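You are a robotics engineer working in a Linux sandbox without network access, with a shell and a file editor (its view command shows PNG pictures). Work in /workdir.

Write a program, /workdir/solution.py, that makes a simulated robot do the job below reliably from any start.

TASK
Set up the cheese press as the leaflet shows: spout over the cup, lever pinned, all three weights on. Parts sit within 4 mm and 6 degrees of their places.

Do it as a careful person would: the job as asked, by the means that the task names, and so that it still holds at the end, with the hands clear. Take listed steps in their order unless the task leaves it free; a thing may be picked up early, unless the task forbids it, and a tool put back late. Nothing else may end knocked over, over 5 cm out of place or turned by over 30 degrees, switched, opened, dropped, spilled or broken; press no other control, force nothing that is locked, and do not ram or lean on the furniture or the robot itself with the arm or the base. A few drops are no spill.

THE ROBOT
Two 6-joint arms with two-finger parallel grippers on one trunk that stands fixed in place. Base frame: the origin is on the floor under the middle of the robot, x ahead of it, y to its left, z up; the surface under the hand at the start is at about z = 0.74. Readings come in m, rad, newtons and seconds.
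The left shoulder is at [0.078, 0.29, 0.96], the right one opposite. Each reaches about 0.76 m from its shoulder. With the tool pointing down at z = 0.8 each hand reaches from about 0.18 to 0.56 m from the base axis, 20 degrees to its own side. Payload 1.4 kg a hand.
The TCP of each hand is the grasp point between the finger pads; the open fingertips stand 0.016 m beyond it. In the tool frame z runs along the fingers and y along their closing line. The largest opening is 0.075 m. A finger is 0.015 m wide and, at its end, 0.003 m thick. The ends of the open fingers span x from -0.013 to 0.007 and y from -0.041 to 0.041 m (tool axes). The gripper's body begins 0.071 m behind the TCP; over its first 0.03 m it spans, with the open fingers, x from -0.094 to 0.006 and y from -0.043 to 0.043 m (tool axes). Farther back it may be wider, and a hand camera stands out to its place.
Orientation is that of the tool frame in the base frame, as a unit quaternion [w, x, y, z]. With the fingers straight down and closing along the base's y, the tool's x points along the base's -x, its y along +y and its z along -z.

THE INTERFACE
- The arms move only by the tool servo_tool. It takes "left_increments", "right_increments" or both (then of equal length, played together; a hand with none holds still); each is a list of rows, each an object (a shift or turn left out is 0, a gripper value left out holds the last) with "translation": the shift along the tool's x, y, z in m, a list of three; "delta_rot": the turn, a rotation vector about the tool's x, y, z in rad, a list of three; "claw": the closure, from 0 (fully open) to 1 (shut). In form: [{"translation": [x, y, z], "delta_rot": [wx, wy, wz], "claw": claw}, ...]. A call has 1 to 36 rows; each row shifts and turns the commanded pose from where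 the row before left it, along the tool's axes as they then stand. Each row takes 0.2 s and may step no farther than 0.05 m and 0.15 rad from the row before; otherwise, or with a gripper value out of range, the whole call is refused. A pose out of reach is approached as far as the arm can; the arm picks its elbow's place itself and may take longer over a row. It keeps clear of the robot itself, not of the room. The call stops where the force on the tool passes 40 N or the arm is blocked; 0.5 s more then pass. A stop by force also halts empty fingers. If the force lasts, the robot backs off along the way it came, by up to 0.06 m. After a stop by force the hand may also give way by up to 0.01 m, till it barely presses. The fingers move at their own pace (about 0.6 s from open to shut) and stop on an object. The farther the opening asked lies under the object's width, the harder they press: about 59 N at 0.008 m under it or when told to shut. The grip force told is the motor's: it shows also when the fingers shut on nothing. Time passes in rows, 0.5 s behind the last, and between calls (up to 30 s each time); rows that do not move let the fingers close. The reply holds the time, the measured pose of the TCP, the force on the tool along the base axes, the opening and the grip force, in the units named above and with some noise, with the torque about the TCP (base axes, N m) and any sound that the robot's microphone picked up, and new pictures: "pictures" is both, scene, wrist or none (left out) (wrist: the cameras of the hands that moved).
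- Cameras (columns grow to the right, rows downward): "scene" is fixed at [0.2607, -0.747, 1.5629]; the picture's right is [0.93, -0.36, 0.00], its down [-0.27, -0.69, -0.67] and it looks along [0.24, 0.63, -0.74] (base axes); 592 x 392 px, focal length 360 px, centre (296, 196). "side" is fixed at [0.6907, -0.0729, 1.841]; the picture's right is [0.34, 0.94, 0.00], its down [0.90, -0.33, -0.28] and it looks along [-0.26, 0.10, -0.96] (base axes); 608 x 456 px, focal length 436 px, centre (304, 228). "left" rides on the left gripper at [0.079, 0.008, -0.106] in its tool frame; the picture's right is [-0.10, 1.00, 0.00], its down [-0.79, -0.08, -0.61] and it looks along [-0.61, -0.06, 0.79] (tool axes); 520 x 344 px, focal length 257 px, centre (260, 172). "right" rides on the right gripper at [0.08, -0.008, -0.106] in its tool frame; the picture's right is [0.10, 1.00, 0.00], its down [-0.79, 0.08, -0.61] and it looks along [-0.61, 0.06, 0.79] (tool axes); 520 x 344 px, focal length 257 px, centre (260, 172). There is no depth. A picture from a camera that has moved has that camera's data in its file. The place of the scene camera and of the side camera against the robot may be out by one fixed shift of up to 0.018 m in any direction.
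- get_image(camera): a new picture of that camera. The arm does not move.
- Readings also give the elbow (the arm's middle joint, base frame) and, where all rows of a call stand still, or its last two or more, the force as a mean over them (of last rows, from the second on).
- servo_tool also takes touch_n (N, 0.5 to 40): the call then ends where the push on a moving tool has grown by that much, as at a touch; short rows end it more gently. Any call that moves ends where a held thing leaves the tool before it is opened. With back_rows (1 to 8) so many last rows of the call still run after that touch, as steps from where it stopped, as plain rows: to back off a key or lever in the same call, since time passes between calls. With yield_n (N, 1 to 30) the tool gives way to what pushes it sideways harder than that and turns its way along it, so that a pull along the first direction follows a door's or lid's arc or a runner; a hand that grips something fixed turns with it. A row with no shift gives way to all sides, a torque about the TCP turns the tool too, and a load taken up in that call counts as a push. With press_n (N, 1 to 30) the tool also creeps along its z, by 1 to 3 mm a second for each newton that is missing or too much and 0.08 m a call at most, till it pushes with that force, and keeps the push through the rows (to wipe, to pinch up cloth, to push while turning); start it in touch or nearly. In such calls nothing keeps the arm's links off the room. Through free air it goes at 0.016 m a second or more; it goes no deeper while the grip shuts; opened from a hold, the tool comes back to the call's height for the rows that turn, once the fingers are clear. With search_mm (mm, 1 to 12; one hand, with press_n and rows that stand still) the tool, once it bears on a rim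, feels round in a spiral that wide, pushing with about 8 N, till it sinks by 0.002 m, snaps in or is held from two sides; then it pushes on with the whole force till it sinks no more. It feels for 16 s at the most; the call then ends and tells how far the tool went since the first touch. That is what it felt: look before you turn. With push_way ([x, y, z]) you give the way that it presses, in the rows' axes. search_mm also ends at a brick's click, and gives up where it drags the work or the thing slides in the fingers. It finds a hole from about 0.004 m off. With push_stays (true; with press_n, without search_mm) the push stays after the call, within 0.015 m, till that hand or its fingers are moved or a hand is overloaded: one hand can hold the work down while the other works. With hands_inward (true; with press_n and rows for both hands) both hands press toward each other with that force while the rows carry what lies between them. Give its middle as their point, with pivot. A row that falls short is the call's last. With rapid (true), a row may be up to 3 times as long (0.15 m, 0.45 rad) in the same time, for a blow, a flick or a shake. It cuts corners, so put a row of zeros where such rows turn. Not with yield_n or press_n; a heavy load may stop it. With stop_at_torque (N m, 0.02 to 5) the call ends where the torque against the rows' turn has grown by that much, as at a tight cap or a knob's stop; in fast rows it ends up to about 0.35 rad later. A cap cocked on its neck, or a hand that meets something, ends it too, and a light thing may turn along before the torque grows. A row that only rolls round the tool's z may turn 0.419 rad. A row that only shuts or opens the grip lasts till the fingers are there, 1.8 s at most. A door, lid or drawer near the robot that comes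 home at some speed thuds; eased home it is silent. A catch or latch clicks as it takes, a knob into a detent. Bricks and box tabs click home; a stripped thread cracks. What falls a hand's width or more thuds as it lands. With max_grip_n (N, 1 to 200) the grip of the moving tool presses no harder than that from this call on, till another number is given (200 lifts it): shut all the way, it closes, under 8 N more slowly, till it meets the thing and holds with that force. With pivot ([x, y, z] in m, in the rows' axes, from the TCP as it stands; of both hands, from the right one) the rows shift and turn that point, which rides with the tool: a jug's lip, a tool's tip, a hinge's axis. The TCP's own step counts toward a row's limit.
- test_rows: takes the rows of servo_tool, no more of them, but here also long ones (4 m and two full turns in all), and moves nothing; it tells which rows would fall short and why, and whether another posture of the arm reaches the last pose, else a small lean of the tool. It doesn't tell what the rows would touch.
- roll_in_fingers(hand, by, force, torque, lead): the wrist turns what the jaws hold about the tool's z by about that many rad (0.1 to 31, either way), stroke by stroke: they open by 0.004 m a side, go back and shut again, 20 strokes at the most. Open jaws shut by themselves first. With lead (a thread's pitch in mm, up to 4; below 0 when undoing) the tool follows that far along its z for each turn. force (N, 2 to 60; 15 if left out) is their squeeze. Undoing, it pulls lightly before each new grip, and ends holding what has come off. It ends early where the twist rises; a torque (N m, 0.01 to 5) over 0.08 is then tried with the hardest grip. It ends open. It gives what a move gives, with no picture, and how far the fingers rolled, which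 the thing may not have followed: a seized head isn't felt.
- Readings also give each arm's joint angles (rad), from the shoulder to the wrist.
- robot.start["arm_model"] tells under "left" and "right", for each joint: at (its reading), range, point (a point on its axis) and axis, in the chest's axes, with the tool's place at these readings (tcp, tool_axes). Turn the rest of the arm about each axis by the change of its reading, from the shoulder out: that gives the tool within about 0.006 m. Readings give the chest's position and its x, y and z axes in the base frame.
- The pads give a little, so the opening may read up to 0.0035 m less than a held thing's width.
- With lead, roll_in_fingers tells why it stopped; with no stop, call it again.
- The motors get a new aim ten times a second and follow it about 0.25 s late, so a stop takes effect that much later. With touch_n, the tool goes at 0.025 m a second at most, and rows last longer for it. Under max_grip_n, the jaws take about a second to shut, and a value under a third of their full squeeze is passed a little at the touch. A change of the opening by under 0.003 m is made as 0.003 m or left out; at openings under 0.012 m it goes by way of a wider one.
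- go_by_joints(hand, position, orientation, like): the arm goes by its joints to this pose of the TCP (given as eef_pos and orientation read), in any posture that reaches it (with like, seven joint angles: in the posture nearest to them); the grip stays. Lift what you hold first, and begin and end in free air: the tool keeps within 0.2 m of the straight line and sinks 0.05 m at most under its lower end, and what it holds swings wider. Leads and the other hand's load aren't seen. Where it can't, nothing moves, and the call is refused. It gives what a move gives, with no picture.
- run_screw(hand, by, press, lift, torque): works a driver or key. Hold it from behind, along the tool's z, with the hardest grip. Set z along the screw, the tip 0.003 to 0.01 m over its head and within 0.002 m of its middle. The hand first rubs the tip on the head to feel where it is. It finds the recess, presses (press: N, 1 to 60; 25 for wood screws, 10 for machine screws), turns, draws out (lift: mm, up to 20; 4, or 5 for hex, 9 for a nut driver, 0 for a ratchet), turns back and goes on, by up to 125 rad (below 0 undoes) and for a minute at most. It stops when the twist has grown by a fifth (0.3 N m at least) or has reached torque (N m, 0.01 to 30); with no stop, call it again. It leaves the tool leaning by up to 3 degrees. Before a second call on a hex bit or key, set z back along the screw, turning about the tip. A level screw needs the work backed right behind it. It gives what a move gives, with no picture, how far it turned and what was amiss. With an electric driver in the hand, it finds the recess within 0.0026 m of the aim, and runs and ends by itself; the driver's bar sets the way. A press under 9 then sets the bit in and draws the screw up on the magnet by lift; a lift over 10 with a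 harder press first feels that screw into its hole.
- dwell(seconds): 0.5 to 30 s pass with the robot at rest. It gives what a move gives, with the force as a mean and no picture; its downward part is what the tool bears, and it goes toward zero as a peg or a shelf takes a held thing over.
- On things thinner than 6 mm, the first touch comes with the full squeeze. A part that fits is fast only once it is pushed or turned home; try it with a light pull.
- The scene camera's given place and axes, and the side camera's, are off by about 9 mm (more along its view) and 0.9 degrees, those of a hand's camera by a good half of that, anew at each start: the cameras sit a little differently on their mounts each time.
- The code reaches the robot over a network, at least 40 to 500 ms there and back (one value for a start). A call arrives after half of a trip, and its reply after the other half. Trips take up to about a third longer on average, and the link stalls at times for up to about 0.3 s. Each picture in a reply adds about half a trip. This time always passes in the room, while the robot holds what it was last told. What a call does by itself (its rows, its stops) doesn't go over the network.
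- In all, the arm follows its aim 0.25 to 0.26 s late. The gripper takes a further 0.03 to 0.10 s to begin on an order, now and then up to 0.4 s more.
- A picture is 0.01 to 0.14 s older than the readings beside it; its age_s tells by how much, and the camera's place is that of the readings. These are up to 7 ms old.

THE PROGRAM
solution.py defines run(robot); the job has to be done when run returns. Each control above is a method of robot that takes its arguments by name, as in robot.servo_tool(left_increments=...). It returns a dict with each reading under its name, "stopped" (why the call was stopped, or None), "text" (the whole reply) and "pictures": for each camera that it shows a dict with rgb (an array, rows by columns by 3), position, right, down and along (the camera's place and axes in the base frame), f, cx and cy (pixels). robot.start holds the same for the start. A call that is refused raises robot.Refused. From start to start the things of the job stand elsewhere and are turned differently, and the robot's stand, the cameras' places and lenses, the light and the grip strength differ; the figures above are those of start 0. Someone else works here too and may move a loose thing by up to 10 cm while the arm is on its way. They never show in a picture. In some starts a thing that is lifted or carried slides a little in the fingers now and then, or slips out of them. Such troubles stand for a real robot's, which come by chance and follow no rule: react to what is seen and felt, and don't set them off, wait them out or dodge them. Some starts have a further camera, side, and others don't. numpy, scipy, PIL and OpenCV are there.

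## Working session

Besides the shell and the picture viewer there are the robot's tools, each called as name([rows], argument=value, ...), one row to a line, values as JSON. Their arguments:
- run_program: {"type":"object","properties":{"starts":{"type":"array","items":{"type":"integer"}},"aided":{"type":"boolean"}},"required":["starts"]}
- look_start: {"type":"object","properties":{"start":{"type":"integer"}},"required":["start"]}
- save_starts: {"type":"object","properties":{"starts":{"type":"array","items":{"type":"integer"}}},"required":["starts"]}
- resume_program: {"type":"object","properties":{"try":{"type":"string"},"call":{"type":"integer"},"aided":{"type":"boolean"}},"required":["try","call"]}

Start 0 reads:
clock: 0.0
left_eef_pos: [0.2998, 0.1453, 0.985]
left_orientation: [-0.002, 0.001, 1.0, -0.002]
left_contact_force: [-1.0, -0.2, 0.4]
left_ft_torque: [0.03, -0.01, 0.03]
left_width: 0.0749
left_finger_force: 0.0
left_joint angles: [0.497, 0.197, 0.0, 1.59, 1.356, 1.566, 0.496]
left_elbow: [0.1229, 0.2661, 1.2191]
right_eef_pos: [0.2597, -0.0797, 0.9842]
right_orientation: [-0.006, 0.0, 1.0, -0.009]
right_contact_force: [-0.8, 0.5, 1.6]
right_ft_torque: [0.01, 0.04, 0.0]
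right_width: 0.0749
right_finger_force: 0.1
right_joint angles: [0.738, 0.234, 0.0, 1.548, 1.381, 1.576, 0.737]
right_elbow: [0.12, -0.245, 1.2172]
chest position: [-0.0, -0.0003, 0.9599]
chest axes: [[1.0, 0.0, 0.0], [0.0, 1.0, 0.0], [0.0, 0.0, 1.0]]
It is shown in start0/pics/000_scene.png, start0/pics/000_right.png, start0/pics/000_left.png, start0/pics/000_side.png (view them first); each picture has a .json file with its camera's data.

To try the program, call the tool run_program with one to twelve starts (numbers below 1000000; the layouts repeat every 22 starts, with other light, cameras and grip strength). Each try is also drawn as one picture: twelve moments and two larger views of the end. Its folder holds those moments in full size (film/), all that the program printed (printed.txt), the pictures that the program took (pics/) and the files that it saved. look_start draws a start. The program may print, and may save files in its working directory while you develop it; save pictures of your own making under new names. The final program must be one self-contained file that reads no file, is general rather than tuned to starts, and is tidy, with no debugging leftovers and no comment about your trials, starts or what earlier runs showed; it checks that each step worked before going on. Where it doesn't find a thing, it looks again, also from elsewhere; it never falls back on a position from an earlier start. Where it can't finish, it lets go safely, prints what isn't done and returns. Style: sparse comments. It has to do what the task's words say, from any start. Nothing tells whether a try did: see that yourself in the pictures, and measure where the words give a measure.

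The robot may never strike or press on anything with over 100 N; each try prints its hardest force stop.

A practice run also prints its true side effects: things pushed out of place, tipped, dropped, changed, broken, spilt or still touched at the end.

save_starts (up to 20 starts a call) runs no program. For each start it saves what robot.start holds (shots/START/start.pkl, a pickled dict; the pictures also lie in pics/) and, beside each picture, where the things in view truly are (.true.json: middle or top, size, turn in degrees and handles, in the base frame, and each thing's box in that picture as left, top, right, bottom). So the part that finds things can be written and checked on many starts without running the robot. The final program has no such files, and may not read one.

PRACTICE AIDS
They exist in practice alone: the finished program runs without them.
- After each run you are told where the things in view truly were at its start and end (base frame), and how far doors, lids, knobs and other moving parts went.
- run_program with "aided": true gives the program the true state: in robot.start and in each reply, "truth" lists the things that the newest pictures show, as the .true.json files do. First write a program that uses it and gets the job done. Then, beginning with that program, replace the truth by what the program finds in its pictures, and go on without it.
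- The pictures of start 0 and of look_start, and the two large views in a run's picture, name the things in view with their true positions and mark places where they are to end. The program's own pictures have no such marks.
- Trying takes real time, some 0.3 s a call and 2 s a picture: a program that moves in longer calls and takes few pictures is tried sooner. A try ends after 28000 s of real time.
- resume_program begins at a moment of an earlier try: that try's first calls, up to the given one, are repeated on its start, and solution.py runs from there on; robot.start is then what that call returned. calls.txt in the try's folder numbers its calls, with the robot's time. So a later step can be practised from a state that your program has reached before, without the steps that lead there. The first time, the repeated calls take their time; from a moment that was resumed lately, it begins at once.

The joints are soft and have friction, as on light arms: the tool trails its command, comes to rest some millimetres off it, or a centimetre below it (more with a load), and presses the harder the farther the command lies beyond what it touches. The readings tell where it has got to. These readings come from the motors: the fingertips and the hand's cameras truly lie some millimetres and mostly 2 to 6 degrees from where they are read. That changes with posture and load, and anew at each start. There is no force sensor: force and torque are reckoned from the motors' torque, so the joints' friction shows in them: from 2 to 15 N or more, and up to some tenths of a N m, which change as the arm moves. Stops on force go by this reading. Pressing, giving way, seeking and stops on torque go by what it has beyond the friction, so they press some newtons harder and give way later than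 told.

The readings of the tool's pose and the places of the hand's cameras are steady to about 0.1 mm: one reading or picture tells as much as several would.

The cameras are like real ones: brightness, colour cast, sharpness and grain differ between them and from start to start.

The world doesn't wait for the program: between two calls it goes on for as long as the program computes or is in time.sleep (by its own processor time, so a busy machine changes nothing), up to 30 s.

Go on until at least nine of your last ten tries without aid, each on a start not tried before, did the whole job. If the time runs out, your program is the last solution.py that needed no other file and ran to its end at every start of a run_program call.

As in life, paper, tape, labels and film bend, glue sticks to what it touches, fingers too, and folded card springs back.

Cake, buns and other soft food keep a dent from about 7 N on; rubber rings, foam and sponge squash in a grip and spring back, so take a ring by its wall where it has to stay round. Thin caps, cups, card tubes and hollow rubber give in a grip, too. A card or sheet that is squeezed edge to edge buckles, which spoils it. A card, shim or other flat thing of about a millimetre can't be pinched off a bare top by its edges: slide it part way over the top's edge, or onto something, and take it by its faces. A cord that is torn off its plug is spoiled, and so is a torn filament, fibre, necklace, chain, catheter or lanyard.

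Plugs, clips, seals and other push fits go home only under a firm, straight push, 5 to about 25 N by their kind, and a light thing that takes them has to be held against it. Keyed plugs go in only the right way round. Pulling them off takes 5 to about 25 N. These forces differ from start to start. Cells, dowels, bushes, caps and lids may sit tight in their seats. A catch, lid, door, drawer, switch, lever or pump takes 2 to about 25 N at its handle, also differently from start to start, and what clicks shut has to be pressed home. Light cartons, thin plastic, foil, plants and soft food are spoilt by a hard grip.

```bash
cd /workdir; ls -laR . | head -100; nproc; free -g; python3 -V; python3 -c "import cv2, scipy, numpy; print(cv2.__version__, scipy.__version__, numpy.__version__)"; pip list 2>/dev/null
```

```text
.:
total 16
drwxr-xr-x  4 agent agent 4096 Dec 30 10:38 .
drwxr-xr-x 22 root  root  4096 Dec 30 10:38 ..
drwxr-xr-x  2 agent agent 4096 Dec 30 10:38 pics
drwxr-xr-x  3 agent agent 4096 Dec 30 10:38 start0

./pics:
total 8
drwxr-xr-x 2 agent agent 4096 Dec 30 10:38 .
drwxr-xr-x 4 agent agent 4096 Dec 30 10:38 ..

./start0:
total 12
drwxr-xr-x 3 agent agent 4096 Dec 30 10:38 .
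drwxr-xr-x 4 agent agent 4096 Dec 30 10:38 ..
drwxr-xr-x 2 agent agent 4096 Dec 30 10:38 pics

./start0/pics:
total 1496
drwxr-xr-x 2 agent agent   4096 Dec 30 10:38 .
drwxr-xr-x 3 agent agent   4096 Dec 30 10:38 ..
-rw-r--r-- 1 agent agent    199 Jan  1  1970 000_left.json
-rw-r--r-- 1 agent agent 287840 Jan  1  1970 000_left.png
-rw-r--r-- 1 agent agent    197 Jan  1  1970 000_right.json
-rw-r--r-- 1 agent agent 329133 Jan  1  1970 000_right.png
-rw-r--r-- 1 agent agent    198 Jan  1  1970 000_scene.json
-rw-r--r-- 1 agent agent 400182 Jan  1  1970 000_scene.png
-rw-r--r-- 1 agent agent    196 Jan  1  1970 000_side.json
-rw-r--r-- 1 agent agent 480614 Jan  1  1970 000_side.png
2
               total        used        free      shared  buff/cache   available
Mem:               3           0           3           0           0           3
Swap:              0           0           0
Python 3.13.15
4.12.0 1.16.1 2.3.5
```

View /workdir/start0/pics/000_scene.png

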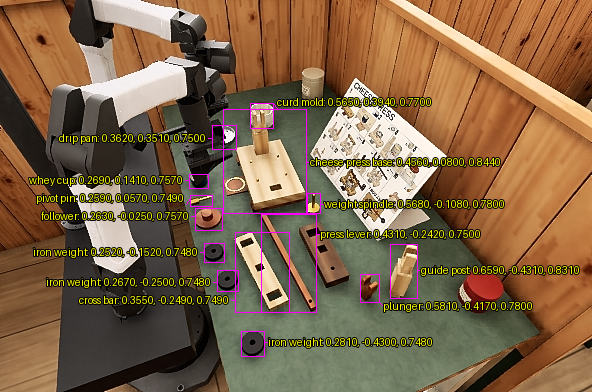

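View /workdir/start0/pics/000_right.png

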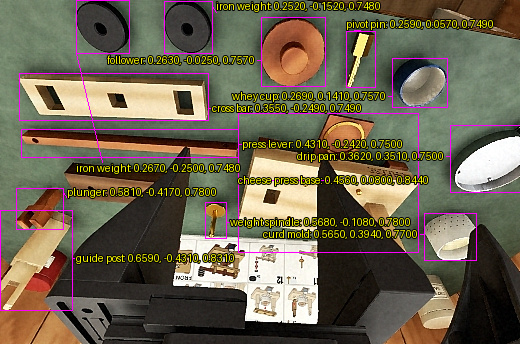

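View /workdir/start0/pics/000_left.png

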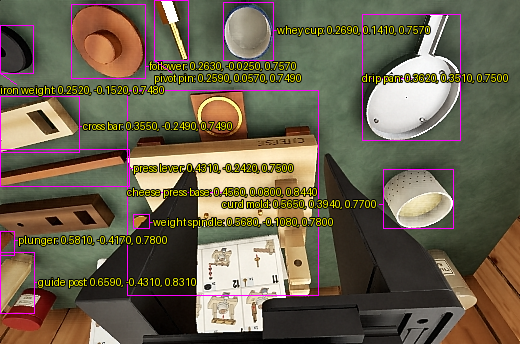

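View /workdir/start0/pics/000_side.png

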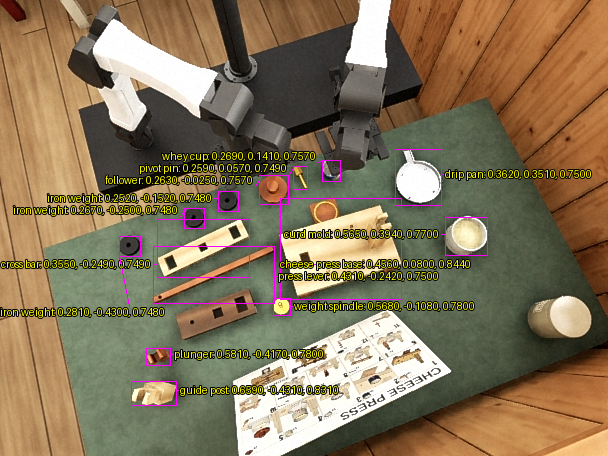

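save_starts(starts=[0,1,2,3,4,5,6,7,8,9,10,11,12,13,14,15,16,17,18,19])

```text
shots/0: start.pkl, pics/000_scene.true.json, pics/000_right.true.json, pics/000_left.true.json, pics/000_side.true.json
shots/1: start.pkl, pics/000_scene.true.json, pics/000_right.true.json, pics/000_left.true.json, pics/000_side.true.json
shots/2: start.pkl, pics/000_scene.true.json, pics/000_right.true.json, pics/000_left.true.json, pics/000_side.true.json
shots/3: start.pkl, pics/000_scene.true.json, pics/000_right.true.json, pics/000_left.true.json, pics/000_side.true.json
shots/4: start.pkl, pics/000_scene.true.json, pics/000_right.true.json, pics/000_left.true.json, pics/000_side.true.json
shots/5: start.pkl, pics/000_scene.true.json, pics/000_right.true.json, pics/000_left.true.json, pics/000_side.true.json
shots/6: start.pkl, pics/000_scene.true.json, pics/000_right.true.json, pics/000_left.true.json, pics/000_side.true.json
shots/7: start.pkl, pics/000_scene.true.json, pics/000_right.true.json, pics/000_left.true.json, pics/000_side.true.json
shots/8: start.pkl, pics/000_scene.true.json, pics/000_right.true.json, pics/000_left.true.json, pics/000_side.true.json
shots/9: start.pkl, pics/000_scene.true.json, pics/000_right.true.json, pics/000_left.true.json, pics/000_side.true.json
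shots/10: start.pkl, pics/000_scene.true.json, pics/000_right.true.json, pics/000_left.true.json, pics/000_side.true.json
shots/11: start.pkl, pics/000_scene.true.json, pics/000_right.true.json, pics/000_left.true.json, pics/000_side.true.json
shots/12: start.pkl, pics/000_scene.true.json, pics/000_right.true.json, pics/000_left.true.json, pics/000_side.true.json
shots/13: start.pkl, pics/000_scene.true.json, pics/000_right.true.json, pics/000_left.true.json, pics/000_side.true.json
shots/14: start.pkl, pics/000_scene.true.json, pics/000_right.true.json, pics/000_left.true.json, pics/000_side.true.json
shots/15: start.pkl, pics/000_scene.true.json, pics/000_right.true.json, pics/000_left.true.json, pics/000_side.true.json
shots/16: start.pkl, pics/000_scene.true.json, pics/000_right.true.json, pics/000_left.true.json, pics/000_side.true.json
shots/17: start.pkl, pics/000_scene.true.json, pics/000_right.true.json, pics/000_left.true.json, pics/000_side.true.json
shots/18: start.pkl, pics/000_scene.true.json, pics/000_right.true.json, pics/000_left.true.json, pics/000_side.true.json
shots/19: start.pkl, pics/000_scene.true.json, pics/000_right.true.json, pics/000_left.true.json, pics/000_side.true.json
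```

```bash
cd /workdir; cat start0/pics/*.json; ls -R shots | head -40
```

```text
{"position": [0.2208, 0.1539, 1.0915], "right": [0.0991, 0.9951, -0.0032], "down": [0.7888, -0.0767, 0.6099], "along": [0.6066, -0.063, -0.7925], "f": 257.3, "cx": 260.0, "cy": 172.0, "age_s": 0.034}{"position": [0.1817, -0.0848, 1.0916], "right": [-0.0974, 0.9951, -0.0161], "down": [0.7941, 0.0876, 0.6015], "along": [0.6, 0.0458, -0.7986], "f": 257.3, "cx": 260.0, "cy": 172.0, "age_s": 0.018}{"position": [0.2607, -0.747, 1.5629], "right": [0.9334, -0.3587, 0.0], "down": [-0.2659, -0.6919, -0.6712], "along": [0.2408, 0.6265, -0.7412], "f": 359.5, "cx": 296.0, "cy": 196.0, "age_s": 0.093}{"position": [0.6907, -0.0729, 1.841], "right": [0.3403, 0.9403, 0.0], "down": [0.9028, -0.3267, -0.2797], "along": [-0.263, 0.0952, -0.9601], "f": 436.4, "cx": 304.0, "cy": 228.0, "age_s": 0.058}shots:
0
1
10
11
12
13
14
15
16
17
18
19
2
3
4
5
6
7
8
9

shots/0:
pics
start.pkl

shots/0/pics:
000_left.json
000_left.png
000_left.true.json
000_right.json
000_right.png
000_right.true.json
000_scene.json
000_scene.png
000_scene.true.json
000_side.json
000_side.png
000_side.true.json
```

```bash
cd /workdir; cat shots/0/pics/000_scene.true.json; echo; python3 -c "
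import pickle
d=pickle.load(open('shots/0/start.pkl','rb'))
for k,v in d.items():
    if k=='pictures':
        for c,p in v.items(): print(c,{a:(b if a!='rgb' else b.shape) for a,b in p.items()})
    else: print(k,':',v)
"
```

```text
{"time_s": 0.0, "things": [{"name": "cheese press base", "centre": [0.456, 0.08, 0.844], "size": [0.27, 0.233, 0.208], "yaw": -93.0, "tilt": 0, "foot_top_z": [0.74, 0.948], "box": [223, 109, 306, 213]}, {"name": "whey cup", "centre": [0.269, 0.141, 0.757], "size": [0.054, 0.054, 0.034], "yaw": 34.0, "tilt": 0, "foot_top_z": [0.74, 0.774], "box": [189, 174, 208, 188]}, {"name": "drip pan", "centre": [0.362, 0.351, 0.75], "size": [0.12, 0.16, 0.02], "yaw": -96.0, "tilt": 0, "foot_top_z": [0.74, 0.76], "box": [212, 125, 236, 149]}, {"name": "curd mold", "centre": [0.565, 0.394, 0.77], "size": [0.088, 0.088, 0.06], "yaw": -19.0, "tilt": 0, "foot_top_z": [0.74, 0.8], "box": [250, 103, 273, 128]}, {"name": "follower", "centre": [0.263, -0.025, 0.757], "size": [0.078, 0.076, 0.034], "yaw": -35.0, "tilt": 0, "foot_top_z": [0.74, 0.774], "box": [195, 208, 222, 230]}, {"name": "guide post", "centre": [0.659, -0.431, 0.831], "size": [0.034, 0.046, 0.182], "yaw": -35.0, "tilt": 0, "foot_top_z": [0.74, 0.922], "box": [390, 244, 417, 298]}, {"name": "cross bar", "centre": [0.355, -0.249, 0.749], "size": [0.236, 0.052, 0.018], "yaw": -84.0, "tilt": 0, "foot_top_z": [0.74, 0.758], "box": [235, 232, 289, 312]}, {"name": "plunger", "centre": [0.581, -0.417, 0.78], "size": [0.022, 0.034, 0.08], "yaw": 13.0, "tilt": 0, "foot_top_z": [0.74, 0.82], "box": [360, 274, 379, 302]}, {"name": "press lever", "centre": [0.431, -0.242, 0.75], "size": [0.326, 0.014, 0.02], "yaw": -86.0, "tilt": 0, "foot_top_z": [0.74, 0.76], "box": [261, 214, 316, 312]}, {"name": "pivot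 pin", "centre": [0.259, 0.057, 0.749], "size": [0.021, 0.066, 0.018], "yaw": -86.0, "tilt": 0, "foot_top_z": [0.74, 0.758], "box": [190, 195, 212, 206]}, {"name": "weight spindle", "centre": [0.568, -0.108, 0.78], "size": [0.04, 0.039, 0.08], "yaw": 150.0, "tilt": 0, "foot_top_z": [0.74, 0.82], "box": [307, 193, 320, 213]}, {"name": "iron weight", "centre": [0.252, -0.152, 0.748], "size": [0.052, 0.052, 0.016], "yaw": -16.0, "tilt": 0, "foot_top_z": [0.74, 0.755], "box": [204, 243, 224, 262]}, {"name": "iron weight", "centre": [0.267, -0.25, 0.748], "size": [0.052, 0.052, 0.016], "yaw": -92.0, "tilt": 0, "foot_top_z": [0.74, 0.755], "box": [217, 270, 238, 291]}, {"name": "iron weight", "centre": [0.281, -0.43, 0.748], "size": [0.052, 0.052, 0.016], "yaw": -65.0, "tilt": 0, "foot_top_z": [0.74, 0.755], "box": [241, 331, 264, 356]}]}
stopped : None
text : clock: 0.0
left_eef_pos: [0.2998, 0.1453, 0.985]
left_orientation: [-0.002, 0.001, 1.0, -0.002]
left_contact_force: [-1.0, -0.2, 0.4]
left_ft_torque: [0.03, -0.01, 0.03]
left_width: 0.0749
left_finger_force: 0.0
left_joint angles: [0.497, 0.197, 0.0, 1.59, 1.356, 1.566, 0.496]
left_elbow: [0.1229, 0.2661, 1.2191]
right_eef_pos: [0.2597, -0.0797, 0.9842]
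right_orientation: [-0.006, 0.0, 1.0, -0.009]
right_contact_force: [-0.8, 0.5, 1.6]
right_ft_torque: [0.01, 0.04, 0.0]
right_width: 0.0749
right_finger_force: 0.1
right_joint angles: [0.738, 0.234, 0.0, 1.548, 1.381, 1.576, 0.737]
right_elbow: [0.12, -0.245, 1.2172]
chest position: [-0.0, -0.0003, 0.9599]
chest axes: [[1.0, 0.0, 0.0], [0.0, 1.0, 0.0], [0.0, 0.0, 1.0]]
clock : 0.0
left_eef_pos : [0.2998, 0.1453, 0.985]
left_orientation : [-0.002, 0.001, 1.0, -0.002]
left_contact_force : [-1.0, -0.2, 0.4]
left_ft_torque : [0.03, -0.01, 0.03]
left_width : 0.0749
left_finger_force : 0.0
left_joint angles : [0.497, 0.197, 0.0, 1.59, 1.356, 1.566, 0.496]
left_elbow : [0.1229, 0.2661, 1.2191]
right_eef_pos : [0.2597, -0.0797, 0.9842]
right_orientation : [-0.006, 0.0, 1.0, -0.009]
right_contact_force : [-0.8, 0.5, 1.6]
right_ft_torque : [0.01, 0.04, 0.0]
right_width : 0.0749
right_finger_force : 0.1
right_joint angles : [0.738, 0.234, 0.0, 1.548, 1.381, 1.576, 0.737]
right_elbow : [0.12, -0.245, 1.2172]
chest position : [-0.0, -0.0003, 0.9599]
chest axes : [[1.0, 0.0, 0.0], [0.0, 1.0, 0.0], [0.0, 0.0, 1.0]]
scene {'position': array([ 0.2607, -0.747 ,  1.5629]), 'right': array([ 0.9334, -0.3587,  0.    ]), 'down': array([-0.2659, -0.6919, -0.6712]), 'along': array([ 0.2408,  0.6265, -0.7412]), 'f': 359.5, 'cx': 296.0, 'cy': 196.0, 'age_s': 0.093, 'rgb': (392, 592, 3)}
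right {'position': array([ 0.1817, -0.0848,  1.0916]), 'right': array([-0.0974,  0.9951, -0.0161]), 'down': array([0.7941, 0.0876, 0.6015]), 'along': array([ 0.6   ,  0.0458, -0.7986]), 'f': 257.3, 'cx': 260.0, 'cy': 172.0, 'age_s': 0.018, 'rgb': (344, 520, 3)}
left {'position': array([0.2208, 0.1539, 1.0915]), 'right': array([ 0.0991,  0.9951, -0.0032]), 'down': array([ 0.7888, -0.0767,  0.6099]), 'along': array([ 0.6066, -0.063 , -0.7925]), 'f': 257.3, 'cx': 260.0, 'cy': 172.0, 'age_s': 0.034, 'rgb': (344, 520, 3)}
side {'position': array([ 0.6907, -0.0729,  1.841 ]), 'right': array([0.3403, 0.9403, 0.    ]), 'down': array([ 0.9028, -0.3267, -0.2797]), 'along': array([-0.263 ,  0.0952, -0.9601]), 'f': 436.4, 'cx': 304.0, 'cy': 228.0, 'age_s': 0.058, 'rgb': (456, 608, 3)}
arm_model : {'left': {'at': [0.49672, 0.19652, 0.0, 1.59052, 1.35647, 1.56608, 0.49515], 'range': [[-2.58309, 3.01942], [-1.53589, 2.05949], [0.0, 0.0], [0.03491, 3.05433], [-1.53589, 1.53589], [0.03491, 3.10669], [-2.05949, 2.05949]], 'point': [[0.06, 0.3, -0.0409], [0.0776, 0.2904, 0.0], [0.0776, 0.2904, 0.0], [0.1229, 0.2659, 0.2589], [0.3446, 0.1457, 0.265], [0.3792, 0.127, 0.1909], [0.3443, 0.1457, 0.1557]], 'axis': [[0.0, 0.0, -1.0], [0.4766, 0.8791, 0.0], [0.0, 0.0, 0.0], [0.4766, 0.8791, 0.0], [0.4766, 0.8791, 0.0], [0.8791, -0.4766, -0.0018], [0.0039, 0.0033, 1.0]], 'slides': [False, False, False, False, False, False, False], 'tcp': [0.2998, 0.1453, 0.0248], 'tool_axes': [[-1.0, 0.0016, 0.0039], [0.0016, 1.0, -0.0033], [-0.0039, -0.0033, -1.0]]}, 'right': {'at': [0.7374, 0.23475, 0.0, 1.54811, 1.37986, 1.57568, 0.7374], 'range': [[-2.58309, 3.01942], [-1.53589, 2.05949], [0.0, 0.0], [0.03491, 3.05433], [-1.53589, 1.53589], [0.03491, 3.10669], [-2.05949, 2.05949]], 'point': [[0.06, -0.3, -0.0409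], [0.0748, -0.2865, 0.0], [0.0748, -0.2865, 0.0], [0.1202, -0.2453, 0.2568], [0.3069, -0.0757, 0.2639], [0.3349, -0.0502, 0.1891], [0.3053, -0.0774, 0.1546]], 'axis': [[0.0, 0.0, 1.0], [-0.6724, 0.7402, 0.0], [0.0, 0.0, 0.0], [-0.6724, 0.7402, 0.0], [-0.6724, 0.7402, 0.0], [-0.74, -0.6723, 0.021], [-0.0123, -0.0177, -0.9998]], 'slides': [False, False, False, False, False, False, False], 'tcp': [0.2597, -0.0797, 0.0242], 'tool_axes': [[-0.9999, 0.0, 0.0123], [-0.0003, 0.9998, -0.0177], [-0.0123, -0.0177, -0.9998]]}}
```

```bash
cd /workdir; mkdir -p v; python3 -c "
from PIL import Image
im=Image.open('shots/0/pics/000_scene.png'); print(im.size)
im.crop((150,60,520,380)).resize((1480,1280),Image.LANCZOS).save('v/a.png')
im=Image.open('shots/0/pics/000_side.png'); print(im.size)
im.crop((100,130,520,456)).resize((1470,1141),Image.LANCZOS).save('v/b.png')
"
```

```text
(592, 392)
(608, 456)
```

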